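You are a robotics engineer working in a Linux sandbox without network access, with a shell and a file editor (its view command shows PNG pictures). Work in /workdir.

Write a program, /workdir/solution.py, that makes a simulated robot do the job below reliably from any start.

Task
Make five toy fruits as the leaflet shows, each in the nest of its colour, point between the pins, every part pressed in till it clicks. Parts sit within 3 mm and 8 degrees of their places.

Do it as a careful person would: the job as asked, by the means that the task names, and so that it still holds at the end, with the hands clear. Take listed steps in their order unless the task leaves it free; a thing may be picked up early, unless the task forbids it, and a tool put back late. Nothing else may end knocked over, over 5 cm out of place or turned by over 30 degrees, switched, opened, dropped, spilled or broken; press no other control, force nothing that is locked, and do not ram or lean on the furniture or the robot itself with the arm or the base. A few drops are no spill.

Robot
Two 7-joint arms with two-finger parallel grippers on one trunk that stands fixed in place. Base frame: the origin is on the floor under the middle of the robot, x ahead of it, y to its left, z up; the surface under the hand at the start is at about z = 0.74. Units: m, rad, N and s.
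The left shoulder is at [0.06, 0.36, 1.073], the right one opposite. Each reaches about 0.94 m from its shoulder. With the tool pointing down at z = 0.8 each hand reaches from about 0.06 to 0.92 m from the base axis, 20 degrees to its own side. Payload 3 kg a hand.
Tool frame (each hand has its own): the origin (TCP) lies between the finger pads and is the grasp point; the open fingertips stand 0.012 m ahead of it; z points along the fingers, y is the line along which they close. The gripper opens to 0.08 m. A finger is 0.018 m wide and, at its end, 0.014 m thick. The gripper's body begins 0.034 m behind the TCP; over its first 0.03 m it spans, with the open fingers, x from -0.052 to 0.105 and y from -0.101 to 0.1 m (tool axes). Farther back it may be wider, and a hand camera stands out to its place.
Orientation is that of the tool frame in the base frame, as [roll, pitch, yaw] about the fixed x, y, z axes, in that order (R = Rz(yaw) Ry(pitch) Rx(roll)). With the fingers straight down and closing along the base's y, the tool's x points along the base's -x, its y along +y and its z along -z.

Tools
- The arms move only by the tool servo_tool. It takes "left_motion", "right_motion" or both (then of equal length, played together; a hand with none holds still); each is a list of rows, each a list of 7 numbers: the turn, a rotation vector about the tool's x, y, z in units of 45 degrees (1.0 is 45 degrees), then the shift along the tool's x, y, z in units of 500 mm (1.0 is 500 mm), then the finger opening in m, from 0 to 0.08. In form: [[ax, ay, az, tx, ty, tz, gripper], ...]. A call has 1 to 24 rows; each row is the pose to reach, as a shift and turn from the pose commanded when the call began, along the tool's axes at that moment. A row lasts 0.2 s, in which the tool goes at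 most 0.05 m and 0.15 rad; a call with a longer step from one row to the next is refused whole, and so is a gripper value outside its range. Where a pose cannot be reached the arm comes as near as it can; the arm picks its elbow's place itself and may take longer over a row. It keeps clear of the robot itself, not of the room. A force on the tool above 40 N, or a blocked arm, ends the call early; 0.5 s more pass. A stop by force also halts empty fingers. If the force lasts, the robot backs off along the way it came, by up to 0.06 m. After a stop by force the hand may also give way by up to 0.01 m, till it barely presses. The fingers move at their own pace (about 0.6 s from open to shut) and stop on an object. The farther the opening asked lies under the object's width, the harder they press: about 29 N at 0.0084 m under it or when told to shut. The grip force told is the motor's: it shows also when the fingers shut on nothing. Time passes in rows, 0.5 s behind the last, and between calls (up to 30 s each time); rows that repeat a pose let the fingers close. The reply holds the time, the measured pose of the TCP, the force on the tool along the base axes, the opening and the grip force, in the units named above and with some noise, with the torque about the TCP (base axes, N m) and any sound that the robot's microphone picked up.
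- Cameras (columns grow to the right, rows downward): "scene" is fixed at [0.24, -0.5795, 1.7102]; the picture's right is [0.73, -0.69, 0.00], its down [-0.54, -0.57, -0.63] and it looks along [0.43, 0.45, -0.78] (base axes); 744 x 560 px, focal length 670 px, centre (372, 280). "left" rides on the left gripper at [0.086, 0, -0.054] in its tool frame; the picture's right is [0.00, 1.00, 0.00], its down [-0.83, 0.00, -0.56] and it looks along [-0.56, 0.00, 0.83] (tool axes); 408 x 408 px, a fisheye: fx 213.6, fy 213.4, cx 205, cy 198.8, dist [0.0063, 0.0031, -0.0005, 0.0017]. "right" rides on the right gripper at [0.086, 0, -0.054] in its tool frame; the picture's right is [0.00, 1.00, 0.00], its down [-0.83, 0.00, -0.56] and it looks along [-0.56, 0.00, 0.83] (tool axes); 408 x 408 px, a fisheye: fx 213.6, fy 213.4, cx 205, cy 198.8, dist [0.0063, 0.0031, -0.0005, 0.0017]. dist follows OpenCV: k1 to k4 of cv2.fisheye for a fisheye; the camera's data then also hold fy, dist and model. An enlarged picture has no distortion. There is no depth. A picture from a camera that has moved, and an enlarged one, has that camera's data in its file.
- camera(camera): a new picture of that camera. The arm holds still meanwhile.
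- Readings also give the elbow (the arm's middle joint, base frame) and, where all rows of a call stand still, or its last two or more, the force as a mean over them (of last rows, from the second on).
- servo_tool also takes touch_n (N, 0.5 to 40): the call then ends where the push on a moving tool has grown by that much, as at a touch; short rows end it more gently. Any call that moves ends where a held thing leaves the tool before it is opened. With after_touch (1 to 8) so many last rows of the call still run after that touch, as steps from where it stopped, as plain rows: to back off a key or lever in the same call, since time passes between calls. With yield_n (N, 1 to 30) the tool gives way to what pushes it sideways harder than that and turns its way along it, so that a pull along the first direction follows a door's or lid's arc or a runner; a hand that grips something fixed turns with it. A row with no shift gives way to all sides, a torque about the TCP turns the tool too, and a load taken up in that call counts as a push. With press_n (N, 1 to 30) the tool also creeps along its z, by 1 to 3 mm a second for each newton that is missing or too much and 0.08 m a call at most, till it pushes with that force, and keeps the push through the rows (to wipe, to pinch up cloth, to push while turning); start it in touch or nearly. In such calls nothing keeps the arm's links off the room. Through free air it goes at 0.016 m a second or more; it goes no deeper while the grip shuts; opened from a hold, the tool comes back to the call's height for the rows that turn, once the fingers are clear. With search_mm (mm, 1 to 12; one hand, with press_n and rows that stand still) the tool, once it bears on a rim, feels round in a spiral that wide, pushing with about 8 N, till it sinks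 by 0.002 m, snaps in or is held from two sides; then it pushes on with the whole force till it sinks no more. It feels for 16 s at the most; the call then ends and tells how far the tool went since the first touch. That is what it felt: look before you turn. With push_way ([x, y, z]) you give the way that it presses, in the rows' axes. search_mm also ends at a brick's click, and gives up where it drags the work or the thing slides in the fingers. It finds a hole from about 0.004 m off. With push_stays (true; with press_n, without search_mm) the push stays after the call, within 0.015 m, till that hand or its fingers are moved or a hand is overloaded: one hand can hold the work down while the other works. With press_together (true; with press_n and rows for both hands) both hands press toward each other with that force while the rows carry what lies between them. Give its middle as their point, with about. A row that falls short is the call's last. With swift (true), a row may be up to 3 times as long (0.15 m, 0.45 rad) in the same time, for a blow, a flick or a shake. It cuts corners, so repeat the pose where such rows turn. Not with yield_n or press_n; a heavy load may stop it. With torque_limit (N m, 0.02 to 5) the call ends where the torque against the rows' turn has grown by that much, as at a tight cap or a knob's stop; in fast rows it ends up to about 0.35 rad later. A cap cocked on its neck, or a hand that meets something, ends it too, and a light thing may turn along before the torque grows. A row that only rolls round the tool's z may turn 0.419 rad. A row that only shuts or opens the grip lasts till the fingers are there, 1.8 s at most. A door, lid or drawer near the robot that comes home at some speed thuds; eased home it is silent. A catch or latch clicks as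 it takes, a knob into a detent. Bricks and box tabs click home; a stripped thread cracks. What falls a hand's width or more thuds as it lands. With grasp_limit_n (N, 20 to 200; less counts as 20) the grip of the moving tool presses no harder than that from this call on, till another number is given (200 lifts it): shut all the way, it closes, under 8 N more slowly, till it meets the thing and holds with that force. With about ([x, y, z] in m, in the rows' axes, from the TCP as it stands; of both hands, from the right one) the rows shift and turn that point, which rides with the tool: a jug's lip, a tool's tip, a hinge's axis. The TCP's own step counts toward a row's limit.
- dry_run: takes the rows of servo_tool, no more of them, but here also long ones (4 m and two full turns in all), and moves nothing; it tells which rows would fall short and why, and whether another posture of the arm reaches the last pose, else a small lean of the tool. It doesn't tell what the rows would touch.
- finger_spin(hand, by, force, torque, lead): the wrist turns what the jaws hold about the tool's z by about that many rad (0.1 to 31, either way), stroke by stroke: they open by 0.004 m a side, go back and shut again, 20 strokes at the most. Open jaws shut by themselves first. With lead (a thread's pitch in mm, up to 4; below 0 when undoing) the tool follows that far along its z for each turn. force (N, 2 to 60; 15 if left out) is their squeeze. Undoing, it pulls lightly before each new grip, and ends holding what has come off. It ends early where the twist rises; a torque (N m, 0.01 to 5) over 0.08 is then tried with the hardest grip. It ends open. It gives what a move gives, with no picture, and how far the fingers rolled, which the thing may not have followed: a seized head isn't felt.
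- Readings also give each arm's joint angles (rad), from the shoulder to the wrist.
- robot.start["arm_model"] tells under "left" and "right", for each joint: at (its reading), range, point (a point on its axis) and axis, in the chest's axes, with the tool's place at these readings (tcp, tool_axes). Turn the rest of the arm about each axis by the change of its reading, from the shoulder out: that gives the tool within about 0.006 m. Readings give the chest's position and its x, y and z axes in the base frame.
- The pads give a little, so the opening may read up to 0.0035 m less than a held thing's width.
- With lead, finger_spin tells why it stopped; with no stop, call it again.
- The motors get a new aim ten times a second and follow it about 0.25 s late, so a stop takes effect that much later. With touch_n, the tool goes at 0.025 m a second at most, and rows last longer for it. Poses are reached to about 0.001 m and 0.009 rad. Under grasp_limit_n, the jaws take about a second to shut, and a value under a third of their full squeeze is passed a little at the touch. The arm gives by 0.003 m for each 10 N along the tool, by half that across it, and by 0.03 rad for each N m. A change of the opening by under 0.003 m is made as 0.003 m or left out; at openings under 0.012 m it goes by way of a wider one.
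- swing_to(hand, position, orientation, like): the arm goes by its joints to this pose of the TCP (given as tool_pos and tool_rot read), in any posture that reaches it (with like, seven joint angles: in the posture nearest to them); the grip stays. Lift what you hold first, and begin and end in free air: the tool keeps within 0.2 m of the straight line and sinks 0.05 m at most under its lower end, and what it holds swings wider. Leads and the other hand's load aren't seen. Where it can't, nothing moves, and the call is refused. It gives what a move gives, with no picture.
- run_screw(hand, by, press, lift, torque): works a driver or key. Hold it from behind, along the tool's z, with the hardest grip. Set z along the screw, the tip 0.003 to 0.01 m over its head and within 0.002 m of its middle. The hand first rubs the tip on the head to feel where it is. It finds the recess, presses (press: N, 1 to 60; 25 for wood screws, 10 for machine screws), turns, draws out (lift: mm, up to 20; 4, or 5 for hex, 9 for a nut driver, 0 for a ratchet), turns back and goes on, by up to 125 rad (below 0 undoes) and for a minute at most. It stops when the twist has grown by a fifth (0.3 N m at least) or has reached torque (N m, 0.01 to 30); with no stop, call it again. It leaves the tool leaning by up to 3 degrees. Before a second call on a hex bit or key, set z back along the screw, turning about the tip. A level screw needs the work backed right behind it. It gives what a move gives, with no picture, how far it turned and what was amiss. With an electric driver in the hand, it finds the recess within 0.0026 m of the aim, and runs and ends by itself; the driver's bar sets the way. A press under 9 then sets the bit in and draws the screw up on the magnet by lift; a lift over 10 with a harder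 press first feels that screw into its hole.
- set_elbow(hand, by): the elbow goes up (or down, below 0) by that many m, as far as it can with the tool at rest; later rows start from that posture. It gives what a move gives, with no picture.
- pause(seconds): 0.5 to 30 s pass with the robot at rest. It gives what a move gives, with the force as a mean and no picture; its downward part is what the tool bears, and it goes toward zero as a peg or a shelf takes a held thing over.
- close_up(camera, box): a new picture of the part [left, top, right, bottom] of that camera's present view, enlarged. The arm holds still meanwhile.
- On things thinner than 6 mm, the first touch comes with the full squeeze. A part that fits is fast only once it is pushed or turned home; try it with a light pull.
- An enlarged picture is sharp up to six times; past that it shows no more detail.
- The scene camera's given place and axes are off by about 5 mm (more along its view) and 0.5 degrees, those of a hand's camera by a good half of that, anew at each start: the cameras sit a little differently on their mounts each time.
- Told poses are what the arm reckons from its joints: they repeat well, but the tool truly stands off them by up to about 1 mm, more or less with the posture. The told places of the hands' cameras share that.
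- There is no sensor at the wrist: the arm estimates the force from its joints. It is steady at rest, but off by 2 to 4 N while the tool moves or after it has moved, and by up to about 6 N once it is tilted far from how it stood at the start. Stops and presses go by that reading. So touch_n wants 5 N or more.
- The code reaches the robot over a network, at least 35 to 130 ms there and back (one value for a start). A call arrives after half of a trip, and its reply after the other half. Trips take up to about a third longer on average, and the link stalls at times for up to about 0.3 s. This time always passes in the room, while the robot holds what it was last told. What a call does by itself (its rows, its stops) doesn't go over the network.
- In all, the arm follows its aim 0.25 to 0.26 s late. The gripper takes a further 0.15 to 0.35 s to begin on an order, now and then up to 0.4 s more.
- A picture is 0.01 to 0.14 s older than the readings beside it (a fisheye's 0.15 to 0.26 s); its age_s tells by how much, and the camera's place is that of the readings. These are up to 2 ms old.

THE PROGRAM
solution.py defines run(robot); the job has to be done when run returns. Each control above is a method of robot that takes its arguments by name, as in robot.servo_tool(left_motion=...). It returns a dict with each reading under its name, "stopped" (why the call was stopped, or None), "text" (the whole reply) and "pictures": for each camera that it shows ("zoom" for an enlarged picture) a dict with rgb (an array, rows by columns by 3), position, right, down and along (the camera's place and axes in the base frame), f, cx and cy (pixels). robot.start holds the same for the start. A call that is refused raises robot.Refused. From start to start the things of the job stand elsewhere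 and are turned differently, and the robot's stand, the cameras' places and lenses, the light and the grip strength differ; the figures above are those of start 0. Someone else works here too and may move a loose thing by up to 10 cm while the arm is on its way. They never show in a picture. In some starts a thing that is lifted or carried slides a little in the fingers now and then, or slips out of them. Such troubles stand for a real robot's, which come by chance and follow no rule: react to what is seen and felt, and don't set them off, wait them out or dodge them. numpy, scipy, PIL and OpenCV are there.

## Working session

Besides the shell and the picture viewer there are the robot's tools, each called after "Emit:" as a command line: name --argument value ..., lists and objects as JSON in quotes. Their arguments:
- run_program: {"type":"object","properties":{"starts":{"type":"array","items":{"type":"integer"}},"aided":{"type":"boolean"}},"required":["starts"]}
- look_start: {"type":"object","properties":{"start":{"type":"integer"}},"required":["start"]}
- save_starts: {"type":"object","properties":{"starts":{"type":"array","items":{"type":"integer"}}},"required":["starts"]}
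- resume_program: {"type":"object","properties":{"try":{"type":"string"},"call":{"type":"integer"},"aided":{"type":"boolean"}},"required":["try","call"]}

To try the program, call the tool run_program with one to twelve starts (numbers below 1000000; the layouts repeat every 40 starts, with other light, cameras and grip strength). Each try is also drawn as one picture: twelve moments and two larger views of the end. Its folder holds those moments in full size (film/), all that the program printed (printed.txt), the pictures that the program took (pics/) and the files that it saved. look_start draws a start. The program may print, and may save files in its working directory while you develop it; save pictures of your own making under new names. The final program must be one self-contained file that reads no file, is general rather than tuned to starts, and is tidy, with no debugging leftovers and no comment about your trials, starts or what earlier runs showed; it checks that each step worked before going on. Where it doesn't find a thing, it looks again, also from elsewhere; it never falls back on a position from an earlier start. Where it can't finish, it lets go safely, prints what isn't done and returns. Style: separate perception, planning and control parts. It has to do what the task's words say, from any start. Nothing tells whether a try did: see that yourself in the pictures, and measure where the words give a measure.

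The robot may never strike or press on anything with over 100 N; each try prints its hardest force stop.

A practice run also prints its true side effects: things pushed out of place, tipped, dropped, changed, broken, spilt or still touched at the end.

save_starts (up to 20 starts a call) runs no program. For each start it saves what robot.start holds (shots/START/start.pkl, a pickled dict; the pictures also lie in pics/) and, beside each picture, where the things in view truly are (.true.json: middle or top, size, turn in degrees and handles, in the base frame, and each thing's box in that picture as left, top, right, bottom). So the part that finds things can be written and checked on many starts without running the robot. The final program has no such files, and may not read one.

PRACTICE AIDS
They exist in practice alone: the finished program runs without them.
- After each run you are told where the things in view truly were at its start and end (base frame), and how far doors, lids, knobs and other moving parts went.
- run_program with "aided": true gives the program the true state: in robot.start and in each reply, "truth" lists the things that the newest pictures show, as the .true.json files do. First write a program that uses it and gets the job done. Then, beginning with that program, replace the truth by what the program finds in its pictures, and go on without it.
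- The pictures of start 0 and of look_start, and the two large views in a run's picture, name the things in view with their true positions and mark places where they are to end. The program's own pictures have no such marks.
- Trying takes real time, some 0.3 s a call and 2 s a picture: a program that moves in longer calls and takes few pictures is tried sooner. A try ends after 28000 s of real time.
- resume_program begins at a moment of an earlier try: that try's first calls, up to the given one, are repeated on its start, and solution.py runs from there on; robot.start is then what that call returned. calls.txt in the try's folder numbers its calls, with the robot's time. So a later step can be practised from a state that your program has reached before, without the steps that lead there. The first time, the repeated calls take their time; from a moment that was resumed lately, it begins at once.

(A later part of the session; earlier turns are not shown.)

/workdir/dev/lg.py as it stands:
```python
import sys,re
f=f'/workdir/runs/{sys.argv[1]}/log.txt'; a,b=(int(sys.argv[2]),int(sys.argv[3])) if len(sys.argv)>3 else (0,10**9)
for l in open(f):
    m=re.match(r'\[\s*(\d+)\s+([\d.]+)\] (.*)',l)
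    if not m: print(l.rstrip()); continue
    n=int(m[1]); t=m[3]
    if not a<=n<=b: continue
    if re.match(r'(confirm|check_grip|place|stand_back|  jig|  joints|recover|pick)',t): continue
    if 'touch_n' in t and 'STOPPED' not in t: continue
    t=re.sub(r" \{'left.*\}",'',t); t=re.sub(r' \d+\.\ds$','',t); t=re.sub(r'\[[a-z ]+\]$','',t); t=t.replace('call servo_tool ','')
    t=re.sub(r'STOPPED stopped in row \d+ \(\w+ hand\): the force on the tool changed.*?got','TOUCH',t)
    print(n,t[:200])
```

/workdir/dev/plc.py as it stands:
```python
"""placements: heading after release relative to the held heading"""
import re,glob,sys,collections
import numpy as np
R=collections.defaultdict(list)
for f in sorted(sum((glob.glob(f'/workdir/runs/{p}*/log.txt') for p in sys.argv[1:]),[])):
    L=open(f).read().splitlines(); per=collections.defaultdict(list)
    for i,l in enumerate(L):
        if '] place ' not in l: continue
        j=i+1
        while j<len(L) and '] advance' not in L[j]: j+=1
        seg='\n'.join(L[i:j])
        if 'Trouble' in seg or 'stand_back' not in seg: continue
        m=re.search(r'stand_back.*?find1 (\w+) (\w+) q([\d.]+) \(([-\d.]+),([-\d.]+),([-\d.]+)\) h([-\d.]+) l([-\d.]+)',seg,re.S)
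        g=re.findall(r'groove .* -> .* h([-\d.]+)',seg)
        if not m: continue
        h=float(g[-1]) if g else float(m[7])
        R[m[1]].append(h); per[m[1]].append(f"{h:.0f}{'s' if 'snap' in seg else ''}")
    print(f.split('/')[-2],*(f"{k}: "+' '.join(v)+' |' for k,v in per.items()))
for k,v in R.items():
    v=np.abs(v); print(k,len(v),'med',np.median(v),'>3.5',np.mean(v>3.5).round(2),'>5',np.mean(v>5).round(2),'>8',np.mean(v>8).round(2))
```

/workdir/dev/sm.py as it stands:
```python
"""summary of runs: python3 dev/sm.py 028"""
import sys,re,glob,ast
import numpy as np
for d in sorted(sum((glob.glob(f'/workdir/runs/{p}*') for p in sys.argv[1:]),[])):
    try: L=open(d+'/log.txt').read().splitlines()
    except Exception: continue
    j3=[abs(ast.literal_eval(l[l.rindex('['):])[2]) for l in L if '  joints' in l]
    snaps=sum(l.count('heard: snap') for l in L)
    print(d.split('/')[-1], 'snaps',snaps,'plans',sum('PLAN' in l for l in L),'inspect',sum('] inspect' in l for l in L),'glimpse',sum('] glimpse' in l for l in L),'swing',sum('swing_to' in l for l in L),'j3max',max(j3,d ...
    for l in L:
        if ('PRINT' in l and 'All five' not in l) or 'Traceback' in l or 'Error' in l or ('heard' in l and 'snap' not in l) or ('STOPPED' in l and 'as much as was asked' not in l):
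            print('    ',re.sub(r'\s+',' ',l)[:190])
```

```bash
cd /workdir; python3 dev/sm.py 082; python3 dev/plc.py 082 | tail -20; cat dev/hook.py
```

```text
082_start160 snaps 0 plans 0 inspect 0 glimpse 0 swing 0 j3max 0 [  21   22.9] END cpu 1.4268559
     [ 18 15.2] PRINT Not done: the right camera does not show the finger pads
082_start161 snaps 15 plans 15 inspect 0 glimpse 2 swing 0 j3max 0.469 [ 523  813.2] END cpu 44.067013155
082_start162 snaps 15 plans 20 inspect 3 glimpse 4 swing 0 j3max 0.691 [ 683 1032.6] END cpu 74.620613737
082_start163 snaps 15 plans 19 inspect 1 glimpse 2 swing 0 j3max 0.768 [ 635  992.9] END cpu 58.878523057
082_start164 snaps 15 plans 22 inspect 3 glimpse 4 swing 4 j3max 0.45 [ 717 1186.3] END cpu 82.828419019
     [ 251 378.2] PRINT Trouble: the green back shell has shifted in the fingers
     [ 364 572.0] PRINT Trouble: the fingers missed the sprig
     [ 379 606.2] PRINT Trouble: the fingers missed the sprig
     [ 390 627.6] call servo_tool {} STOPPED stopped in row 1 (left hand): the force on the tool passed its limit at 40 N (the readings are from after the stop); the commanded pose is now the mea
     [ 391 629.3] PRINT Trouble: the fingers missed the sprig
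082_start165 snaps 15 plans 16 inspect 0 glimpse 2 swing 0 j3max 0.518 [ 540  829.8] END cpu 47.019387217
082_start166 snaps 16 plans 16 inspect 2 glimpse 4 swing 1 j3max 0.759 [ 597  887.0] END cpu 65.980567325
     [ 526 775.1] call servo_tool {} ['heard: pop'] [0.8, -0.2, 0.7] [0.6258, -0.134, 0.7837] 0.0398
082_start167 snaps 15 plans 16 inspect 2 glimpse 4 swing 0 j3max 0.726 [ 573  899.9] END cpu 66.850113767
     [ 252 388.5] call servo_tool {} STOPPED stopped in row 3 (right hand): the held thing left the tool; the commanded pose is now the measured one [] [1.3, 0.6, 1.4] [0.5796, -0.358, 0.8201] 0.
     [ 252 388.5] PRINT Trouble: the right arm stopped in row 3 (right hand): the held thing left the tool; the commanded pose is now the measured one
082_start160
082_start161 back: 0s 0s 0s 0s -0s | sprig: -0 -0 -1 -1 -1 | face: 0s -0s -1s 0 -0s |
082_start162 back: 0s 2 -0s -1s -0s | sprig: 1 1 -0 -4 -5 -1 -0 | face: -0s 4 -0 -1 -0s |
082_start163 back: 0s 1s -1s -1s -1 | sprig: -3 -4 -5 -3 -2 -3 -4 -1 | face: -0s -0 -1s -0 -1 |
082_start164 back: 0s 0s -0s 0s 1s | sprig: 2 -0 -0 0 -0 2 | face: -0s 0 0s 1 -0s |
082_start165 back: 0s 0s -0s 0s 0s | sprig: 1 2 4 0 1 2 | face: 0s -0s -0 -0 -0s |
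082_start166 back: 1s -0s -0s 0s 0s | sprig: 1 -3 2 3 -1 0 | face: 1s -0s 1s -0 -0s |
082_start167 back: 0s 0s -0s 0s 1s | sprig: 1 -0 2 -0 1 | face: -0s -1s -1 2 -0s |
back 35 med 0.3 >3.5 0.0 >5 0.0 >8 0.0
sprig 43 med 1.3 >3.5 0.12 >5 0.02 >8 0.0
face 35 med 0.3 >3.5 0.0 >5 0.0 >8 0.0


# ======================= dev hook =======================
import pickle as _pk, time as _tm, traceback as _tb
np.set_printoptions(precision=2, suppress=True, linewidth=170)
VERBOSE = globals().get('VERBOSE', False)
_LOG = open("log.txt", "w", buffering=1)
_S = dict(n=0, t=0.0, truth={}, ov=0, save=SAVE_VIEWS)
def _log(*a):
    print(f"[{_S['n']:4d} {_S['t']:6.1f}]", *a, file=_LOG)
def _p(T):
    return f"({T[0,3]*1e3:.1f},{T[1,3]*1e3:.1f},{T[2,3]*1e3:.1f}) h{heading(T):.1f} l{lean(T):.1f}"
def _d(T):
    return f"d{np.round(T[:3,3]*1e3,1)} r{np.round(rotation_vector(T),1)}"
_print = print
def print(*a, **k):
    if "file" not in k: _log("PRINT", *a)
    if "file" in k or not globals().get("QUIET"): _print(*a, **k)
_call = Link.call
def _c(self, name, **kw):
    _S['n'] += 1
    try:
        r = _call(self, name, **kw)
    except Trouble as t:
        _log('   REFUSED', t); raise
    _S['t'] = r.get('time_s', _S['t'])
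    if r.get('truth'):
        _S['truth'] = r['truth']
    if VERBOSE and name == 'servo_tool':
        side = 'left' if 'left_motion' in kw or kw.get('hand') == 'left' else 'right'
        _log('   v', side, len(kw[side + '_motion']), np.round(kw[side + '_motion'][-1], 2), r[side + '_tool_pos'], r[side + '_tool_rot'], r[side + '_joint angles'], r['text'].split('time_s')[0][:200].replace('\n', ' '))
    if 'right_elbow' in r and r['right_elbow'][1] < _S.get('elbow', 0): _S['elbow'] = r['right_elbow'][1]; _S['elbow_n'] = _S['n']
    if name == 'swing_to': _log('   swing', r[kw['hand'] + '_joint angles'], r[kw['hand'] + '_elbow'])
    heard = [l for l in r['text'].splitlines() if l.startswith('heard')]
    opts = {k: v for k, v in kw.items() if not k.endswith('motion') and k not in ('box', 'camera', 'push_way')}
    if r.get('stopped') or heard or opts:
        side = 'left' if 'left_motion' in kw or kw.get('hand') == 'left' else 'right'
        _log('   call', name, opts, 'STOPPED ' + str(r['stopped']) if r.get('stopped') else '', heard, r.get(side + '_wrist_force'), r.get(side + '_tool_pos'), r.get(side + '_opening'))
    return r
Link.call = _c
_vi = View.__init__
def _v(self, picture, pose, white):
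    _vi(self, picture, pose, white); self.picture = {k: picture[k] for k in ('rgb', 'f', 'cx', 'cy')}; self.white = white
View.__init__ = _v
_look = Hand.look
def _l(self, point, radius):
    v = _look(self, point, radius); v.n = _S['n']; v.tool = self.pose; v.side = self.side; v.opening = self.opening; v.truth = _S['truth']
    if _S['save']:
        _pk.dump(dict(picture=v.picture, white=v.white, pose=v.pose, tool=v.tool, side=v.side, opening=v.opening, truth=v.truth), open(f"v{v.n:04d}.pkl", "wb"))
    return v
Hand.look = _l
def _ov(v, shape, pose, text):
    im = np.clip(v.image * 1.2, 0, 255).astype(np.uint8); im[::4, ::4][v.blind[::4, ::4] > 0] = (0, 0, 255)
    try:
        for a in v.project(transform(pose, shape.outline(v, pose)[0]))[::2]:
            cv2.circle(im, tuple(np.rint(np.clip(a, -999, 999)).astype(int).tolist()), 1, (255, 255, 255), -1)
    except Exception: pass
    cv2.putText(im, f"{getattr(v,'n',0)} " + text, (2, 14), 0, 0.5, (0, 255, 255), 1)
    cv2.imwrite(f"ov{getattr(v,'n',0):04d}.jpg", im[..., ::-1])
def _terr(v, kind, colour, pose):
    tr = getattr(v, 'truth', None)
    if not tr: return ''
    tr = tr['things'] if isinstance(tr, dict) else tr
    c = [t for t in tr if (('leaf sprig' in t['name']) if kind == 'sprig' else (colour in t['name'] and 'shell' in t['name']))]
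    if not c: return ''
    ctr = transform(pose, np.array([-0.0006 if kind == 'sprig' else 0.0036, 0, 0]))
    t = min(c, key=lambda t: np.linalg.norm(np.array(t['centre'])[:2] - ctr[:2]) + 0.003 * (kind not in t['name']))
    return f"ERR {np.round((ctr - t['centre']) * 1e3, 1)} yaw {(heading(pose) - t['yaw'] - 90 + 180) % 360 - 180:.1f} [{t['name']}]"
_fp = find_part
def find_part(views, kind, colour, *a, **k):
    t = _tm.process_time(); f = _fp(views, kind, colour, *a, **k); view = views[-1]
    if _S['save']: _pk.dump(dict(kind=kind, colour=colour, a=a, k=k, pose=f.pose, q=f.quality, why=_S.get('why'), views=[v.n for v in views], blind=[np.packbits(v.blind) for v in views]), open(f"f{view.n:04d}.pkl", "wb"))
    _log(f"  find{len(views)} {kind} {colour} q{f.quality:.2f} {_p(f.pose)} {_terr(view, kind, colour, f.pose)} {_tm.process_time()-t:.1f}s")
    for v in views: _ov(v, SHAPES[kind], f.pose, f"{kind} {colour} q{f.quality:.2f}")
    return f
_ag = align_groove
def align_groove(view, pose):
    p = _ag(view, pose); _log(f"  groove {_p(pose)} -> {_p(p)} {_terr(view, 'face', '', p)}")
    _pk.dump(dict(picture=view.picture, white=view.white, pose=view.pose, truth=view.truth, guess=pose), open(f"groove{view.n:04d}.pkl", "wb"))
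    return p
_fj = fit_jig
def fit_jig(view, *a, **k):
    f = _fj(view, *a, **k); _log(f"  jig q{f.quality:.2f} {_p(f.pose)}"); _ov(view, LABELS, f.pose, f"jig q{f.quality:.2f}"); return f
_fo = fit_outline
def fit_outline(views, shape, colour, guess, *a, **k):
    f = _fo(views, shape, colour, guess, *a, **k)
    if 'visible' in k:
        v = views[0]; _log(f"  seat {colour} q{f.quality:.2f} {_p(guess)} -> {_p(f.pose)} {_terr(v, 'back', colour, f.pose)}"); _ov(v, shape, f.pose, f"seat q{f.quality:.2f}")
        _pk.dump(dict(picture=v.picture, white=v.white, pose=v.pose, tool=v.tool, side=v.side, opening=v.opening, truth=v.truth, colour=colour, guess=guess), open(f"seat{v.n:04d}.pkl", "wb"))
    return f
_fl = find_leaflet
def find_leaflet(views):
    t = _tm.process_time(); f = _fl(views); _log(f"  leaflet q{f.quality:.2f} {_p(f.pose)} {_tm.process_time()-t:.1f}s"); return f
_cm = calibrate_mount
def calibrate_mount(*a):
    f = _cm(*a); _log(f"  mount q{f.quality:.2f} {_d(inverse(CAMERA_MOUNT) @ f.pose)}"); return f
_pt = plan_transfer
def plan_transfer(world, arms, part, *a, **k):
    t = _tm.process_time(); p = _pt(world, arms, part, *a, **k)
    if p is None or p.cost > 70:
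        _pk.dump(dict(jig=world.jig, leaflet=world.leaflet, layout=[(x.kind, x.home) for x in world.parts if x.home is not None], part=world.parts.index(part), nest=world.nests.index(a[0]), truth=_S['truth'],
                      parts=[(x.kind, x.colour, x.pose, x.missing, x.seated) for x in world.parts],
                      nests=[(n.colour, n.offset, {k: world.parts.index(v) for k, v in n.parts.items()}) for n in world.nests],
                      arms={s: vars(v) for s, v in arms.items()}), open(f"w{_S['n']:04d}.pkl", "wb"))
    _log(f"PLAN {part} at {_p(part.pose)}:", p and f"{p.grasp.side} {([k for k, v in globals().items() if v is p.grasp.hold] + ['EXTRA'])[0]} az{p.grasp.azimuth} p{p.grasp.pitch} {'F' * p.grasp.flipped} -> {p.target} cost {p.cost:.0f} risk {p.risk:.0f}", f"{_tm.process_time()-t:.1f}s"); return p
_pp = plan_push
def plan_push(world, arms, part):
    t = _tm.process_time(); r = _pp(world, arms, part)
    _log("  STROKE", r and f"{r[0]} {_p(r[1])} slide {np.round(r[2] * 1e3)}", f"{_tm.process_time()-t:.1f}s"); return r
_fh = find_held
def find_held(view, kind, colour, guess):
    f = _fh(view, kind, colour, guess); _log(f"  held q{f.quality:.2f} {_d(inverse(guess) @ f.pose)}"); return f
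_sw = Hand.swing
def _s(self, goal=None):
    _log('  SWING', self.side, _p(self.pose), self.link.readings[self.side + '_joint angles'], '->', goal is not None and _p(goal)); return _sw(self, goal)
Hand.swing = _s
def _wrap(name):
    f = getattr(Job, name)
    def g(self, *a, **k):
        _S['why'] = name
        _log(name, *[str(x) if isinstance(x, (str, Part)) else getattr(x, 'side', None) or getattr(x, 'colour', '') for x in a])
        g0 = getattr(a[0], 'grip', None) if a else None
        if name in ('confirm',) and isinstance(a[0], Hand): _log('  joints', a[0].side, self.link.readings[a[0].side + '_joint angles'])
        r = f(self, *a, **k)
        if name == 'check_grip': _log('  slide', _d(inverse(g0) @ a[0].grip), a[0].opening)
        if name == 'pick': _log('  grip', _d(a[0].grip), a[0].opening)
        if isinstance(r, np.ndarray) and r.shape == (4, 4): _log("  ->", name, _p(r), _d(r) if name in ('pick', 'measure_in_hand') else '', {s: h.opening for s, h in self.hands.items()})
        return r
    setattr(Job, name, g)
for _n in WRAP:
    if hasattr(Job, _n): _wrap(_n)
_run = run
def run(robot):
    try:
        _run(robot)
    except Exception:
        _log(_tb.format_exc()); _print(_tb.format_exc())
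    _log("END cpu", _tm.process_time())
    _print("calls", _S['n'], "time", _S['t'], "elbow", _S.get("elbow"), _S.get("elbow_n"))
```

```bash
cd /workdir; python3 dev/lg.py 082_start164 340 420 | cut -c1-230; echo; python3 dev/lg.py 082_start166 505 560 | cut -c1-230
```

```text
344   find1 sprig leaf q0.45 (661.5,-135.5,756.9) h-0.4 l2.3 ERR [ 3.9 -0.5 -8. ] yaw -5.4 
344 advance sprig red
346 inspect sprig 
353   find3 sprig leaf q0.66 (657.0,-134.5,765.4) h6.2 l76.7 ERR [-0.2  0.5 -0.2] yaw 1.2 
353 PLAN sprig at (657.0,-134.5,765.4) h6.2 l76.7: right EDGE_HOLD az0 p55  -> table cost 109 risk 21
357   find1 sprig leaf q0.74 (656.2,-134.4,765.8) h6.8 l77.3 ERR [-0.9  0.6  0.2] yaw 1.8 
362    {'touch_n': 7} TOUCH [] [-2.9, -0.4, 6.1] [0.6408, -0.1356, 0.7664] 0.0459
364 PRINT Trouble: the fingers missed the sprig
365    call pause {'seconds': 1.5}  [] [-0.5, -0.3, 1.0] [0.6408, -0.1354, 0.7667] 0.0465
366 advance sprig red
366 PLAN sprig at (656.2,-134.4,765.8) h6.8 l77.3: left EDGE_HOLD az0 p55  -> table cost 140 risk 23
372   find1 sprig leaf q0.85 (657.0,-134.6,766.1) h6.7 l77.1 ERR [-0.1  0.4 -0.5] yaw 0.7 
377    {'touch_n': 7} TOUCH [] [0.1, -0.5, -0.4] [0.6414, -0.136, 0.7665] 0.0456
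379 PRINT Trouble: the fingers missed the sprig
380    call pause {'seconds': 1.5}  [] [0.1, 0.1, 1.2] [0.4198, -0.4503, 1.0001] 0.0465
381 advance sprig red
381 PLAN sprig at (657.0,-134.6,766.1) h6.7 l77.1: left EDGE_HOLD az0 p55  -> table cost 186 risk 22
384   find1 sprig leaf q0.84 (657.6,-133.7,765.9) h4.9 l80.1 ERR [ 0.5  0.3 -0.7] yaw 1.9 
389    {'touch_n': 7} TOUCH [] [-1.1, -0.1, 0.0] [0.6423, -0.1347, 0.7668] 0.0462
390    {} STOPPED stopped in row 1 (left hand): the force on the tool passed its limit at 40 N (the readings are from after the stop); the commanded pose is now the measured one [] [-1.9, 0.7, -0.5] [0.64
391 PRINT Trouble: the fingers missed the sprig
392    call pause {'seconds': 1.5}  [] [-0.6, -1.3, 1.7] [0.4198, -0.4503, 1.0001] 0.0465
393 advance sprig red
393 PLAN sprig at (657.6,-133.7,765.9) h4.9 l80.1: right FLAT_HOLD az0 p90  -> table cost 176 risk 22
393 push sprig
393   STROKE right (674.9,-148.7,784.7) h180.0 l180.0 slide [-52.  14.   0.]
406 inspect sprig 
413   find3 sprig leaf q0.22 (635.8,-143.7,760.2) h-108.2 l44.7 ERR [-11.    8.8   6.4] yaw -115.2 
413 advance sprig red
415 survey 
415 glimpse   

506   find1 face yellow q1.00 (625.7,-72.2,770.7) h-0.2 l0.1 ERR [ 1.3 -0.2 -9.2] yaw -0.2 
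506   groove (625.7,-72.2,770.7) h-0.2 l0.1 -> (625.7,-72.2,770.7) h-0.2 l0.1 ERR [ 1.3 -0.2 -9.2] yaw -0.2 
506 advance face red
506 PLAN red face shell at (633.9,-368.9,759.5) h-3.8 l2.4: right TIP_HOLD az0 p0  -> seat cost 2 risk 2
508   find1 face red q0.91 (633.7,-369.0,759.8) h-2.5 l1.5 ERR [ 0.3 -0.2 -8.3] yaw -0.5 
509   find1 face purple q0.92 (631.9,-434.8,759.5) h-63.1 l0.7 ERR [ 0.5 -1.  -8.5] yaw -1.1 
516   grip d[ 0.5  0.8 10.8] r[  -0.2 -180.     0.1] 0.0327
518   seat red q0.98 (625.7,-134.2,770.1) h-0.2 l0.1 -> (625.1,-134.2,770.2) h-0.2 l0.1 ERR [ 0.7 -0.2  8.2] yaw -0.2 
519   find1 face red q0.86 (625.4,-133.8,817.2) h0.1 l0.2 ERR [ 1.   0.2 -8.8] yaw 0.1 
519   find1 face red q0.88 (625.8,-133.9,817.1) h0.1 l1.2 ERR [ 1.4  0.1 -8.9] yaw 0.1 
519   held q0.86 d[ 0.1 -0.6 -0.4] r[-0. -0.  0.]
519   slide d[ 0.1 -0.6 -0.4] r[-0. -0.  0.] 0.0327
525    {'press_n': 16}  ['heard: snap'] [-4.4, -1.7, 16.7] [0.626, -0.1337, 0.783] 0.0327
526    {}  ['heard: pop'] [0.8, -0.2, 0.7] [0.6258, -0.134, 0.7837] 0.0398
530   find1 face red q0.98 (625.0,-134.1,772.9) h0.7 l1.6 ERR [ 0.6 -0.1 -8.2] yaw 0.7 
530   groove (625.0,-134.1,772.9) h0.7 l1.6 -> (625.0,-134.1,772.9) h0.7 l1.6 ERR [ 0.6 -0.1 -8.2] yaw 0.7 
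530 advance face red
530 press_home red face shell red
532   find1 face red q0.98 (625.0,-134.2,772.9) h-0.0 l1.6 ERR [ 0.6 -0.2 -8.2] yaw -0.0 
532   groove (625.0,-134.2,772.9) h-0.0 l1.6 -> (625.0,-134.2,772.9) h0.5 l1.6 ERR [ 0.6 -0.2 -8.2] yaw 0.5 
538    {'press_n': 16}  ['heard: snap'] [-3.8, -2.8, 14.7] [0.6257, -0.134, 0.8004] 0.0
540 advance face purple
540 PLAN purple face shell at (631.9,-434.8,759.5) h-63.1 l0.7: right TIP_HOLD az0 p0  -> seat cost 1 risk 1
543   find1 face purple q0.94 (631.8,-434.6,759.2) h-62.9 l1.2 ERR [ 0.4 -0.8 -8.9] yaw -0.9 
544   find1 face green q0.91 (693.4,-450.2,760.0) h1.0 l0.7 ERR [-0.  -0.1 -8. ] yaw -2.0 
549   grip d[ 0.1  0.1 10.9] r[  0.2 179.9   0.1] 0.0327
551   seat purple q0.99 (625.1,-196.2,770.0) h0.1 l0.1 -> (625.2,-196.2,770.3) h0.1 l0.1 ERR [ 0.8 -0.2  8.3] yaw 0.1 
552   find1 face purple q0.89 (623.9,-195.7,816.7) h0.2 l0.2 ERR [ 0.5  0.3 -8.3] yaw -0.8 
552   find1 face purple q0.91 (624.4,-195.8,816.5) h0.2 l1.2 ERR [ 1.   0.3 -8.4] yaw -0.8 
552   held q0.89 d[-0.3 -0.1  0.3] r[-0. -0.  0.]
552   slide d[-0.3 -0.1  0.3] r[-0. -0.  0.] 0.0327
559    {'press_n': 16}  [] [-4.9, -2.9, 15.5] [0.6262, -0.1962, 0.7829] 0.0327
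```

```bash
cd /workdir; cat src/p3*.py
```

```text
# ---------------------------------------------------------------------------------------
# Planning
# ---------------------------------------------------------------------------------------

KINDS = ("back", "sprig", "face")


@dataclass(eq=False)
class Part:
    """A shell or a sprig, with what is known of it."""
    kind: str
    colour: str
    pose: np.ndarray = None         # where it was last seen or left
    home: np.ndarray = None         # where it was laid out on its holder
    at_home: bool = False
    missing: bool = True            # has to be looked for
    stray: bool = False             # has to be looked at from several sides
    hidden: bool = False            # lies as expected, though a single picture did not show that
    pressed: bool = False           # has been pressed since it was last laid down
    seated: bool = False
    failed: list = field(default_factory=list)      # grasps that did not get hold of it
    shoves: list = field(default_factory=list)      # ways in which it would not be pushed

    def __str__(self):
        return "sprig" if self.kind == "sprig" else f"{self.colour} {self.kind} shell"

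    def cloud(self):
        return transform(self.pose, SHAPES[self.kind].sparse)

    def seen_at(self, pose):
        """Take a new measure; of a part that has not moved yet it also tells where its holder is."""
        self.pose = pose
        self.at_home = self.at_home and distance(pose, self.home) < 0.02 and angle(pose, self.home) < 15
        if self.at_home:
            self.home = pose


@dataclass(eq=False)
class Nest:
    colour: str
    offset: float                   # to the left of the jig's middle
    parts: dict                     # those that have clicked home, by kind

    def add(self, part, seat):
        part.pose, part.seated, part.stray, part.pressed = seat, True, False, False
        self.parts[part.kind] = part

    def remove_top(self):
        _, part = self.parts.popitem()
        part.seated = False
        return part


@dataclass
class Slab:
    """A flat, rectangular thing on the table; a tray's rim stands higher than its floor."""
    pose: np.ndarray
    size: tuple
    floor: float
    rim: float

    def covers(self, point):
        return np.all(np.abs(transform(inverse(self.pose), point)[:2]) < np.array(self.size) / 2)

    def cloud(self):
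        xs, ys = (np.linspace(-0.5, 0.5, int(length / 0.004)) * length for length in self.size)
        rim = np.vstack([grid(xs, ys[[0, -1]], [self.rim]), grid(xs[[0, -1]], ys, [self.rim])])
        floor = grid(xs[::3], ys[::3], [self.floor - 3 * MM])
        return transform(self.pose, np.vstack([rim, floor]))


def slab_under(kind, poses):
    """The tray, rest or board on which the five parts of a kind are laid out."""
    middle, sides, yaw = cv2.minAreaRect(np.float32([pose[:2, 3] / MM for pose in poses]))
    pose = shift(middle[0] * MM, middle[1] * MM, TABLE_Z) @ turn("z", yaw + 90 * (sides[0] < sides[1]))
    return Slab(pose, *HOLDER_SLABS[kind])


class World:
    """What is known of the table and the things on it."""

    def __init__(self):
        self.jig = None
        self.leaflet = None
        self.nests = []
        self.parts = [Part(kind, colour) for colour in FRUIT_COLOURS for kind in ("back", "face")]
        self.parts += [Part("sprig", "leaf") for _ in FRUIT_COLOURS]

    def loose(self, colour):
        return [part for part in self.parts if part.colour == colour and not part.seated]

    def placed(self, without=()):
        """The parts whose places are known."""
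        return [part for part in self.parts if not part.missing and part not in without]

    def joints(self):
        return sum(len(nest.parts) for nest in self.nests)

    def steps(self):
        """The steps that can be taken now, in the leaflet's order: one whole fruit, then the
        other four kind by kind."""
        return [(kind, nest) for batch in (self.nests[:1], self.nests[1:])
                for stage, kind in enumerate(KINDS) for nest in batch if len(nest.parts) == stage]

    def note_layout(self):
        """Remember where the holders stand, and order the parts from left to right."""
        for part in self.placed():
            part.home, part.at_home = part.pose, True
        self.parts.sort(key=lambda part: np.inf if part.missing else -part.pose[1, 3])

    def part_for(self, kind, nest):
        alike = [part for part in self.parts if part.kind == kind and part.colour in ("leaf", nest.colour)]
        return alike[self.nests.index(nest) if kind == "sprig" else 0]

    def label(self, nest):
        return self.jig @ shift(y=nest.offset)

    def seat(self, kind, nest):
        """Where a part belongs; one that goes on the back shell halves that shell's turn in the nest."""
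        in_nest = self.label(nest) @ NEST_FROM_LABEL
        if kind == "back":
            return in_nest
        back = nest.parts["back"].pose
        return back @ SEAT_ON_BACK[kind] @ turn("z", heading(inverse(back) @ in_nest) / 2)

    def on_its_back(self, face, pose, within):
        """Whether a face shell at pose lies on its back shell, against which its rim doesn't show."""
        return any(other.colour == face.colour and distance(other.pose @ SEAT_ON_BACK["face"], pose) < within
                   for other in self.placed([face]))

    def intruders(self, part, seat):
        """Other loose parts that lie on a part's seat or right beside it."""
        return [other for other in self.placed([part])
                if not other.seated and distance(other.pose, seat) < 0.045]

    def homes(self, *kinds):
        return [part.home for part in self.parts if part.kind in kinds and part.home is not None]

    def slabs(self):
        plate = [] if self.jig is None else [Slab(self.jig @ shift(0.04, 0, -0.012), *JIG_SLAB)]
        return plate + [slab_under(kind, self.homes(kind)) for kind in KINDS
                        if len(self.homes(kind)) == len(FRUIT_COLOURS)]

    def floor(self, point):
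        """Height of the table or of the slab under a point."""
        return TABLE_Z + max((slab.floor for slab in self.slabs() if slab.covers(point)), default=0)

    def ground(self, part):
        """Height of the floor under a part; where the part lies on it, its own underside tells best."""
        floor, underside = self.floor(part.pose[:3, 3]), part.cloud()[:, 2].min()
        return underside if underside < floor + 2 * MM else floor

    def lookalikes(self, colour, parts, margin):
        """Point clouds of what could be mistaken for a part of a colour: labels, prints, given parts."""
        clouds = [transform(self.label(nest), LABEL_CORNERS * MM)
                  for nest in self.nests if nest.colour == colour]
        clouds += [part.cloud() for part in parts if part.colour == colour]
        clouds = [cloud + margin * unit(cloud - cloud.mean(0)) for cloud in clouds]
        if self.leaflet is not None:
            prints = LEAFLET_POINTS[LEAFLET_POINTS[:, 2] > 0.03]
            clouds.append(transform(self.leaflet @ turn("y", LEAFLET_LEAN), prints))
        return clouds

    def assign(self, colour, sightings):
        """Match what was seen of a colour with its loose parts; those that have moved are strays."""
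        parts = self.loose(colour)
        costs = np.array([[0.08 * (part.kind != kind) - 0.01 * fit.quality
                           + (0.1 if part.pose is None else min(distance(part.pose, fit.pose), 0.1))
                           for kind, fit in sightings] for part in parts])
        matches = dict(zip(*linear_sum_assignment(costs.reshape(len(parts), len(sightings)))))
        for index, part in enumerate(parts):
            if index not in matches:
                part.missing = True
                continue
            kind, fit = sightings[matches[index]]
            pose = fit.pose if part.kind == kind else fit.pose @ turn("x", 180)
            if part.missing or distance(part.pose, pose) > 8 * MM or angle(part.pose, pose) > 20:
                part.stray = part.pose is not None or part.kind != kind or fit.quality < GOOD_FIT
                part.pose, part.missing, part.at_home = pose, False, False

    def obstacles(self, without=()):
        """A point cloud of everything that the hand should not touch, the table apart."""
        clouds = [thing.cloud() for thing in self.placed(without) + self.slabs()]
        clouds += [transform(shift(*home[:2, 3], TABLE_Z) @ turn("z", heading(home)), posts)
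                   for kind, posts in HOLDER_POSTS.items() for home in self.homes(kind)]
        if self.jig is not None:
            clouds.append(transform(self.jig, JIG_POINTS))
        if self.leaflet is not None:
            clouds.append(transform(self.leaflet @ turn("y", LEAFLET_LEAN), LEAFLET_POINTS))
        return np.vstack(clouds + [np.zeros((1, 3))])


def jig_points():
    """Points on the nests, their pins and the lugs that hold the plate down."""
    ring = np.radians(np.arange(0, 360, 15))
    nest = np.vstack([np.c_[17 * np.cos(ring), 17 * np.sin(ring), np.full(len(ring), -9)],
                      grid([19.6], [-10.5, 10.5], [-2])]) * MM
    lugs = grid(np.linspace(32, 56, 5), [-178, -168, 168, 178], [-7]) * MM
    return np.vstack([transform(shift(y=y) @ NEST_FROM_LABEL, nest) for y in LABEL_OFFSETS] + [lugs])


JIG_POINTS = jig_points()
JIG_SLAB = (0.098, 0.318), 0.012, 0.012
HOLDER_SLABS = {"back": ((0.21, 0.15), 0.004, 0.014), "sprig": ((0.3, 0.044), 0.004, 0.004),
                "face": ((0.208, 0.138), 0.009, 0.009)}
HOLDER_POSTS = {"face": grid([0], [0], [0.019, 0.025, 0.031]),
                "sprig": grid(*[np.linspace(-0.0135, 0.0135, 6)] * 2, [0.01, 0.016])}
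LEAFLET_POINTS = grid([-0.005], np.linspace(-0.56, 0.56, 25) * LEAFLET_SIZE[0],
                      np.linspace(0, LEAFLET_SIZE[1], 16))


def hand_boxes(opening):
    """Fingers, body, camera and wrist as boxes (pose, half sizes) in the tool's frame."""
    boxes = [(shift(0, 0, -0.067), (0.030, 0.104, 0.036)),
             (shift(-0.038, 0, -0.075), (0.017, 0.025, 0.032)),
             (CAMERA_MOUNT @ shift(z=-0.014), (0.025, 0.025, 0.018)),
             (shift(0, 0, -0.2), (0.055, 0.055, 0.11))]
    for side in (-1, 1):
        boxes += [(shift(0, side * (opening / 2 + 0.007), 0.003), (0.0085, 0.007, 0.009)),
                  (shift(0, side * (opening / 2 + 0.011), -0.007) @ turn("x", side * 27)
                   @ shift(z=-0.012), (0.0105, 0.0045, 0.014))]
    return boxes


def box_gaps(points, half):
    """How far points lie outside a box about the origin; below 0 if they are inside."""
    outside = np.abs(points) - half
    return np.linalg.norm(np.maximum(outside, 0), axis=-1) + np.minimum(outside.max(-1), 0)


def clearance(tool, opening, obstacles):
    """The least gap between the hand and the obstacles or the table."""
    gaps = []
    for pose, half in hand_boxes(opening):
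        pose = tool @ pose
        gaps.append(box_gaps(transform(inverse(pose), obstacles), half).min())
        gaps.append(pose[2, 3] - np.abs(pose[2, :3]) @ half - TABLE_Z + 3 * MM)
    return min(gaps)


class Arm:
    """The reach of one arm and the range of its last joint, from the robot's own model."""

    def __init__(self, start, side):
        model = start["arm_model"][side]
        chest = rigid(start["chest position"], np.array(start["chest axes"]).T)
        joints = transform(chest, np.array(model["point"]))
        tool = chest @ rigid(model["tcp"], np.array(model["tool_axes"]).T)
        self.side = side
        self.shoulder = joints[1]
        self.length = np.linalg.norm(joints[3] - joints[1]) + np.linalg.norm(joints[5] - joints[3])
        wrist = transform(inverse(tool), joints[5])
        self.wrist_aside, self.wrist_back = np.hypot(*wrist[:2]), wrist[2]
        sense = np.sign(model["axis"][6][2])
        self.middle_yaw = (heading(tool @ HAND_DOWN) - self.bearing(tool)
                           + sense * np.degrees(np.mean(model["range"][6]) - model["at"][6]))
        self.yaw_range = np.degrees(np.ptp(model["range"][6])) / 2 - 10

    def bearing(self, tool):
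        x, y, _ = tool[:3, 3] - self.shoulder
        return np.degrees(np.arctan2(y, x))

    def easiest_yaw(self, tool):
        """The middle of the wrist's range; a tool that lies nearly level is turned by the forearm."""
        return 0 if lies_level(tool) else self.bearing(tool) + self.middle_yaw

    def yaw(self, tool):
        """The tool's turn about the vertical, unwound the way the wrist has to make it."""
        x, y, z, w = Rotation.from_matrix((tool @ HAND_DOWN)[:3, :3]).as_quat()
        middle = self.easiest_yaw(tool)
        return middle + (np.degrees(2 * np.arctan2(z, w)) - middle + 180) % 360 - 180

    def reserve(self, tool):
        """How much farther the arm could stretch; below 0 if it cannot take the pose."""
        if abs(self.yaw(tool) - self.easiest_yaw(tool)) > self.yaw_range:
            return -1.0
        x, y, z = transform(inverse(tool), self.shoulder)
        return self.length - np.hypot(np.hypot(x, y) - self.wrist_aside, z - self.wrist_back)

    def between(self, start, end):
        """Poses from start to end, a row apart, easing in and out."""
        yaws = self.yaw(start), self.yaw(end)
        first, last = (turn("z", -yaw) @ pose for yaw, pose in zip(yaws, (start, end)))
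        swing = rotation_vector(inverse(first) @ last)
        rows = max(distance(start, end) / 0.03, (abs(yaws[1] - yaws[0]) + np.linalg.norm(swing)) / 5.4)
        shares = np.linspace(0, 1, int(rows) + 2)[1:]
        return [rigid(start[:3, 3] + s * (end - start)[:3, 3],
                      (turn("z", yaws[0] + s * (yaws[1] - yaws[0])) @ first
                       @ twist(np.r_[0, 0, 0, s * swing]))[:3, :3])
                for s in shares ** 2 * (3 - 2 * shares)]


TRAVEL_Z = TABLE_Z + 0.09
LOOK_DISTANCE = 0.058


def look_pose(tool, point):
    """The tool, turned as given, stood back so that its camera sees a point past the fingers."""
    return rigid(point, tool[:3, :3]) @ shift(z=-LOOK_DISTANCE)


def plan_looks(arm, point, obstacles):
    """Up to three poses that show a point from different sides, and how good a set they are."""
    bearing = arm.bearing(rigid(point))
    options = []
    for yaw, tilt in grid(np.arange(-140, 141, 20), [0, 15, 30, 45]):
        tool = turn("z", bearing) @ turn("y", -tilt) @ turn("z", yaw) @ HAND_DOWN
        tool = look_pose(tool, point) @ shift(z=-0.015)
        sight = unit((tool @ CAMERA_MOUNT)[:3, 3] - point)
        if sight[2] > 0.5 and arm.reserve(tool) > 5 * MM and clearance(tool, 0.08, obstacles) > 0.012:
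            options.append((tool, sight, 0.002 * (tilt + 0.5 * abs(yaw))))
    best = (-np.inf, [])
    for chosen in itertools.combinations(options, min(3, len(options))):
        tools, sights, costs = zip(*chosen) if chosen else ((), (), ())
        apart = min((np.linalg.norm(a - b) for a, b in itertools.combinations(sights, 2)), default=-1)
        if min(apart, 0.7) - sum(costs) > best[0]:
< truncated lines 319-380 >
...P_HOLD, -42): (DEEP_HOLD, 42),
             (LEAF_HOLD, 0): (FORK_HOLD, -90), (FORK_HOLD, -90): (LEAF_HOLD, 0),
             (STALK_HOLD, 0): (LEAF_HOLD, 0)}


@dataclass(frozen=True)
class Grasp:
    """A hold as one hand takes it; the angles turn the tool from straight above the part."""
    side: str
    hold: Hold
    azimuth: float
    pitch: float
    flipped: bool
    roll: float = 0.0               # levels the fingers on a part that lies aslant

    def line(self, pose):
        """The frame whose y axis is the line on which the pads bear."""
        return pose @ turn("z", self.azimuth) @ self.hold.point

    def tool(self, pose, floor=0.0):
        """The tool's pose on a part that lies at pose, with the fingertips clear of the floor."""
        beside = -self.hold.corner * np.sign(np.sin(np.radians(2 * self.pitch)).round(6))
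        tool = (self.line(pose) @ turn("x", self.roll) @ turn("y", self.pitch) @ shift(beside)
                @ turn("z", 180 * self.flipped) @ HAND_DOWN @ shift(z=-self.hold.depth))
        shallowest = FINGERTIP - 0.5 * MM - self.hold.depth
        return tool @ shift(z=-np.clip(floor + 0.7 * MM - self.lowest(tool), 0, shallowest))

    def lowest(self, tool):
        """The height of the lowest corner of the open fingertips."""
        half = self.hold.width / 2 + 0.015
        return tool[2, 3] + tool[2, 2] * FINGERTIP - np.abs(tool[2, :2]) @ [0.008, half]

    def resemblance(self, other):
        if self.hold is not other.hold or abs(self.azimuth - other.azimuth) > 15:
            return 0
        posture = (self.side, self.flipped) == (other.side, other.flipped)
        return 1 + (posture and abs(self.pitch - other.pitch) < 8)


@dataclass
class Transfer:
    """One pick and the place to which the part is then taken."""
    grasp: Grasp
    target: str                     # "seat", "table" or "other hand"
    goal: np.ndarray                # of the part
    cost: float
    risk: float = 0.0               # the share of the cost that the pick has


def reach_cost(arm, tool):
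    reserve = arm.reserve(tool)
    return np.inf if reserve < 2 * MM else max(0, 0.02 - reserve) / MM * 2.5


def best_opening(tool, width, obstacles):
    """The opening that shares the room fairly between a part and its neighbours, and that room."""
    openings = width + np.array([9, 7, 5, 3.5]) * MM
    rooms = [min((opening - width) / 2, clearance(tool, opening, obstacles)) for opening in openings]
    return openings[np.argmax(rooms)], max(rooms)


def crowding_cost(tool, width, obstacles):
    """How tight the room is for the hand, at a part and where it stands to look at it."""
    gap = min(clearance(tool, width + 4 * MM, obstacles),
              clearance(tool @ shift(z=-LOOK_DISTANCE), 0.06, obstacles))
    return np.inf if gap < -4 * MM else max(0, 2.5 * MM - gap) / MM * 15


def free_place(world, part):
    """A place on the bare table in front of the jig."""
    others = world.homes(*KINDS) + [other.pose for other in world.placed([part])]
    places = [world.jig @ shift(x, y) for x, y in grid([-0.1, -0.14, -0.18], np.linspace(-0.1, 0.2, 7))]
    return min(places, key=lambda place: abs(place[1, 3]) + 0.5 * distance(place, world.jig)
               + 10 * max(0, 0.13 - min((distance(place, pose) for pose in others), default=1)))


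def rest_poses(world, part):
    """Poses in which a part can lie on the bare table, either way up, with their costs."""
    place = free_place(world, part)
    rests = []
    for yaw, roll in grid(np.arange(-150, 181, 30), [0, 180]):
        pose = place @ turn("z", yaw) @ turn("x", roll)
        pose[2, 3] += TABLE_Z - transform(pose, SHAPES[part.kind].coarse)[:, 2].min()
        rests.append((abs(yaw) / 6 + roll, pose))
    return rests


def laying_cost(arm, tool):
    return reach_cost(arm, tool) + 0.2 * tool_lean(tool) if tool_lean(tool) < 55 else np.inf


def plan_rest(world, arm, part, grip):
    """The pose in which a held part is best laid on the table."""
    options = [(cost + laying_cost(arm, pose @ inverse(grip)), pose) for cost, pose in rest_poses(world, part)
               if clearance(pose @ inverse(grip), 0.05, np.zeros((1, 3))) > -5 * MM]
    upright_hand = rigid(free_place(world, part)[:3, 3], (HAND_DOWN @ grip)[:3, :3])
    return min(options + [(1000, upright_hand)], key=lambda entry: entry[0])[1]


def plan_handover(world, arms, part, grasp):
    """The other hand's grasp on a held part, from its far side, and the part's pose as they meet:
    the hands lie level and face each other, with their cameras up and toward the robot."""
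    side = next(side for side in arms if side != grasp.side)
    hold, azimuth = HANDOVERS.get((grasp.hold, grasp.azimuth), (FORK_HOLD, -90))
    place = shift(free_place(world, part)[0, 3], 0, TABLE_Z + 0.18)
    across = [0, -np.sign(arms[side].shoulder[1]), 0]
    options = []
    for flipped, roll in itertools.product((False, True), range(2, 360, 10)):
        taker = Grasp(side, hold, azimuth, 0 if abs(grasp.pitch) > 90 else 180, flipped)
        tools = [each.tool(np.eye(4), -1) for each in (grasp, taker)]
        facing = Rotation.align_vectors([across], [tools[1][:3, 2] - tools[0][:3, 2]])[0].as_matrix()
        meeting = place @ turn("y", roll) @ rigid(rotation=facing)
        cameras = [(meeting @ tool)[:3, 0] @ unit(np.array([-1, 0, 1])) for tool in tools]
        options.append((min(cameras), taker, meeting))
    return max(options, key=lambda entry: entry[0])[1:]


def grasps(arms, part, floor):
    """Every grasp that comes at a part from above."""
    if part.kind == "sprig":
        lies_flat = (part.pose @ LEAF_HOLD.point)[2, 3] < floor + 7 * MM
        holds = [EDGE_HOLD if lies_flat else LEAF_HOLD, STALK_HOLD, FLAT_HOLD] + SINGLE_LEAF_HOLDS
    else:
        holds = [DEEP_HOLD] + POINT_HOLDS + [TIP_HOLD] * (part.kind == "face")
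    for hold, azimuth in ((hold, azimuth) for hold in holds for azimuth in hold.azimuths):
        line = part.pose @ turn("z", azimuth) @ hold.point
        slant = np.degrees(np.arcsin(line[2, 1])) * np.sign(line[2, 2])
        rolls = [0.0] + [-np.clip(slant, -15, 15)] * int(abs(slant) > 4)
        for roll, pitch in itertools.product(rolls, hold.pitches):
            if lean(line @ turn("x", roll) @ turn("y", pitch)) < 53:
                for side, flipped in itertools.product(arms, (False, True)):
                    yield Grasp(side, hold, azimuth, pitch, flipped, roll)


def picking_cost(arm, part, grasp, tool, floor):
    """How risky a grasp is: upright, level fingers that stay off the floor are best."""
    sunk = (floor - grasp.lowest(tool)) / MM
    cost = reach_cost(arm, tool) + 0.4 * tool_lean(tool) + 0.3 * abs(grasp.azimuth) + 2 * abs(grasp.roll)
    cost += 0.5 * max(0, abs(arm.yaw(tool) - arm.easiest_yaw(tool)) - 115)
    cost += 60 * abs(tool[2, 1]) + (25 * max(0, sunk - 0.5) if sunk < 2.5 else np.inf)
    if part.kind == "sprig":
        # The pads cannot catch an edge that lies on the floor.
        line = grasp.line(part.pose)
        height = (line[2, 3] - abs(line[2, 1]) * grasp.hold.width / 2 - floor) / MM
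        cost += 60 * max(0, 2.5 - height) if height > 1.8 else np.inf
    if grasp.hold is STALK_HOLD:
        cost += abs(abs(abs(grasp.pitch) - 90) - 57)
    if grasp.hold is LEAF_HOLD:
        # A leaf's thin edge can wedge itself into a pad unless it lies aslant on it.
        cost += 1.5 * np.clip(10 - grasp.pitch, 0, 10)
    if grasp.hold is EDGE_HOLD:
        # Flat leaves are caught by the pads' lower corners: the fingers point toward the stalk.
        cost += 200 * abs(tool[:2, 2] @ unit(part.pose[:2, 0]) - 0.31)
    return cost


def plan_transfer(world, arms, part, nest, active):
    """The cheapest next move for a part: to its seat, to the table for a new grip, or to the other
    hand, which turns it over."""
    floor = world.ground(part)
    seat = world.seat(part.kind, nest)
    rests = rest_poses(world, part)
    rested = distance(part.pose, rests[0][1]) < 0.04
    options, risks = [], {}
    for grasp in grasps(arms, part, floor):
        arm = arms[grasp.side]
        pick = grasp.tool(part.pose, floor)
        risks[grasp] = picking_cost(arm, part, grasp, pick, floor)
        cost = risks[grasp] + 4 * (grasp.side != active) + 25 * sum(map(grasp.resemblance, part.failed))
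        if cost == np.inf:
            continue
        from_part = inverse(part.pose) @ pick
        straight = abs(grasp.azimuth) < 25 and abs(grasp.pitch) <= 40 and not grasp.roll
        if straight and grasp.hold in SEATING_HOLDS[part.kind]:
            tool = seat @ from_part
            seating = reach_cost(arm, tool) + 0.8 * tool_lean(tool) + 12 * grasp.flipped
            options.append((Transfer(grasp, "seat", seat, cost + seating), pick))
        from_behind = abs(grasp.pitch) >= (135 if part.kind == "sprig" else 155)
        if from_behind and (grasp.hold, grasp.azimuth) in HANDOVERS:
            options.append((Transfer(grasp, "other hand", None, cost + 120), pick))
        if grasp.hold is FLAT_HOLD:
            options.append((Transfer(grasp, "table", None, cost + 150), pick))
        for rest_cost, pose in rests:
            if pose[2, :3] @ from_part[:3, 2] < -0.55:
                idle = rested and abs(lean(pose) - lean(part.pose)) < 20
                resting = rest_cost + laying_cost(arm, pose @ from_part) + (200 if idle else 45)
                options.append((Transfer(grasp, "table", pose, cost + resting), pick))

    beneath = list(nest.parts.values())
    at_pick = world.obstacles([part] + (beneath if lies_near(part, seat) else []))
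    at_goal = world.obstacles([part] + beneath)
    best, least, crowding = None, np.inf, {}
    for option, pick in sorted(options, key=lambda entry: entry[0].cost):
        if option.cost >= least:
            break
        width = option.grasp.hold.width
        if option.grasp not in crowding:
            crowding[option.grasp] = crowding_cost(pick, width, at_pick)
        option.cost += crowding[option.grasp]
        if option.cost < least and option.goal is not None:
            option.cost += crowding_cost(option.goal @ inverse(part.pose) @ pick, width, at_goal)
        if option.cost < least:
            best, least = option, option.cost
            best.risk = crowding[best.grasp] + risks[best.grasp]
    return best


def ways_out(cloud, obstacles):
    """Yield the straight slides that give a part more room, in steps, and the room gained."""
    walls = cKDTree(obstacles[obstacles[:, 2] > cloud[:, 2].min() + 2 * MM, :2])
    for bearing in range(0, 360, 15):
        steps = np.linspace(0, 0.2, 21)[:, None] * turn("z", bearing)[:3, 0]
        rooms = walls.query((cloud + steps[:, None])[..., :2])[0].min(1).clip(0, 0.03)
        # The part may graze a wall as long as its middle keeps away.
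        lane = walls.query((cloud.mean(0) + steps)[:, :2])[0]
        passable = np.cumprod(lane > np.minimum(0.012, np.maximum.accumulate(lane) - 4 * MM))
        last = np.argmax(rooms * passable - 0.7 * MM * np.arange(len(steps)))
        if rooms[last] > rooms[0] + 5 * MM:
            yield steps[:last + 1], rooms[last] - rooms[0]


def finger_gaps(tool, shifts, points):
    """The gaps between points and the shut fingers, for each of some shifts of the tool."""
    local = transform(inverse(tool @ shift(z=FINGERTIP - 0.02)), points - shifts[:, None])
    return box_gaps(local, (0.0085, 0.014, 0.02))


def strokes(cloud, obstacles, floor):
    """Yield, with its merit, the best start of the shut fingers for each of their turns and each
    way out. A good stroke pushes with the fingers' side, well above their tip, at the part's middle."""
    middle = cloud.mean(0)
    slides = list(ways_out(cloud, obstacles))
    near = obstacles[np.linalg.norm(obstacles - middle, axis=1) < 0.075]
    span, heights = np.arange(-39, 40, 3) * MM, np.arange(floor + MM, cloud[:, 2].max() - 2 * MM, 4 * MM)
    for yaw, tilt in grid(range(0, 360, 20), [0, -25, 25]) if slides else []:
        tool = shift(*middle[:2]) @ turn("z", yaw) @ turn("y", tilt) @ HAND_DOWN
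        tool[2, 3] = np.abs(tool[2, :3]) @ [0.0085, 0, FINGERTIP]
        places = grid(span, span, heights)
        places = places[np.abs(finger_gaps(tool, places, cloud).min(1) - 3.5 * MM) < 2 * MM]
        places = places[finger_gaps(tool, places, near).min(1, initial=1) > 2 * MM]
        bites = FINGERTIP - transform(inverse(tool), cloud - places[:, None])[..., 2]
        for steps, gain in slides if len(places) else []:
            way = unit(steps[-1])
            met = finger_gaps(tool, places + 9 * MM * way, cloud) < 0
            aside = np.cross(way, cloud - middle)[:, 2]
            miss = np.maximum(np.where(met, aside, 1).min(1), np.where(met, -aside, 1).min(1)).clip(0)
            bite = np.where(met, bites, -1).max(1)
            merits = (gain + 3 * np.minimum(bite, 4 * MM) - 1.5 * miss - 0.15 * steps[-1, 0]) / MM
            merits -= len(steps) + 0.1 * abs(tilt)
            best = np.argmax(np.where(bite > 1.5 * MM, merits, -np.inf))
            if bite[best] > 1.5 * MM:
                yield merits[best], rigid(places[best]) @ tool, steps + 4 * MM * way


def plan_push(world, arms, part):
    """A stroke that shoves a part into the open: the arm's side, the tool's first pose and its
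    shift. None if there is no such stroke, or if the part sits on a block or peg."""
    if part.at_home and part.kind != "back":
        return None
    obstacles = world.obstacles([part])
    for _, start, steps in sorted(strokes(part.cloud(), obstacles, world.ground(part)), key=lambda s: -s[0]):
        tools = [start] + [rigid(step) @ start for step in steps]
        costs = {side: max(reach_cost(arm, tool) for tool in (tools[0], tools[-1]))
                 + 0.2 * abs(arm.yaw(start) - arm.easiest_yaw(start)) for side, arm in arms.items()}
        if (min(costs.values()) < 50 and all(unit(steps[-1]) @ tried < 0.9 for tried in part.shoves)
                and all(clearance(tool, 0, obstacles) > 1.5 * MM for tool in tools)):
            return min(costs, key=costs.get), start, steps[-1]
    return None


def agree(pose, other):
    return distance(pose, other) < 3 * MM and angle(pose, other) < 6


def lies_near(part, seat):
    return distance(part.pose, seat) < 6 * MM and angle(part.pose, seat) < 20


def wants_room(part, plan, seat):
    """Whether to shove a part rather than pick it: after picks that failed, or before a risky one."""
    risky = plan.risk > 55 and not part.at_home and not lies_near(part, seat)
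    return len(part.failed) + 3 * risky > 2 * len(part.shoves) + 2


def lies_in_place(part, seat, clicked):
    """Whether a part lies on its seat so well that a push will take it home, or that it may stay."""
    off = inverse(seat) @ part.pose
    x, y, z = off[:3, 3] / MM
    return (np.hypot(x, y) < (3 if clicked else 2.2) and -2.5 < z < 4 and lean(off) < 7
            and abs(heading(off)) < (7 if clicked else 3.5))
```

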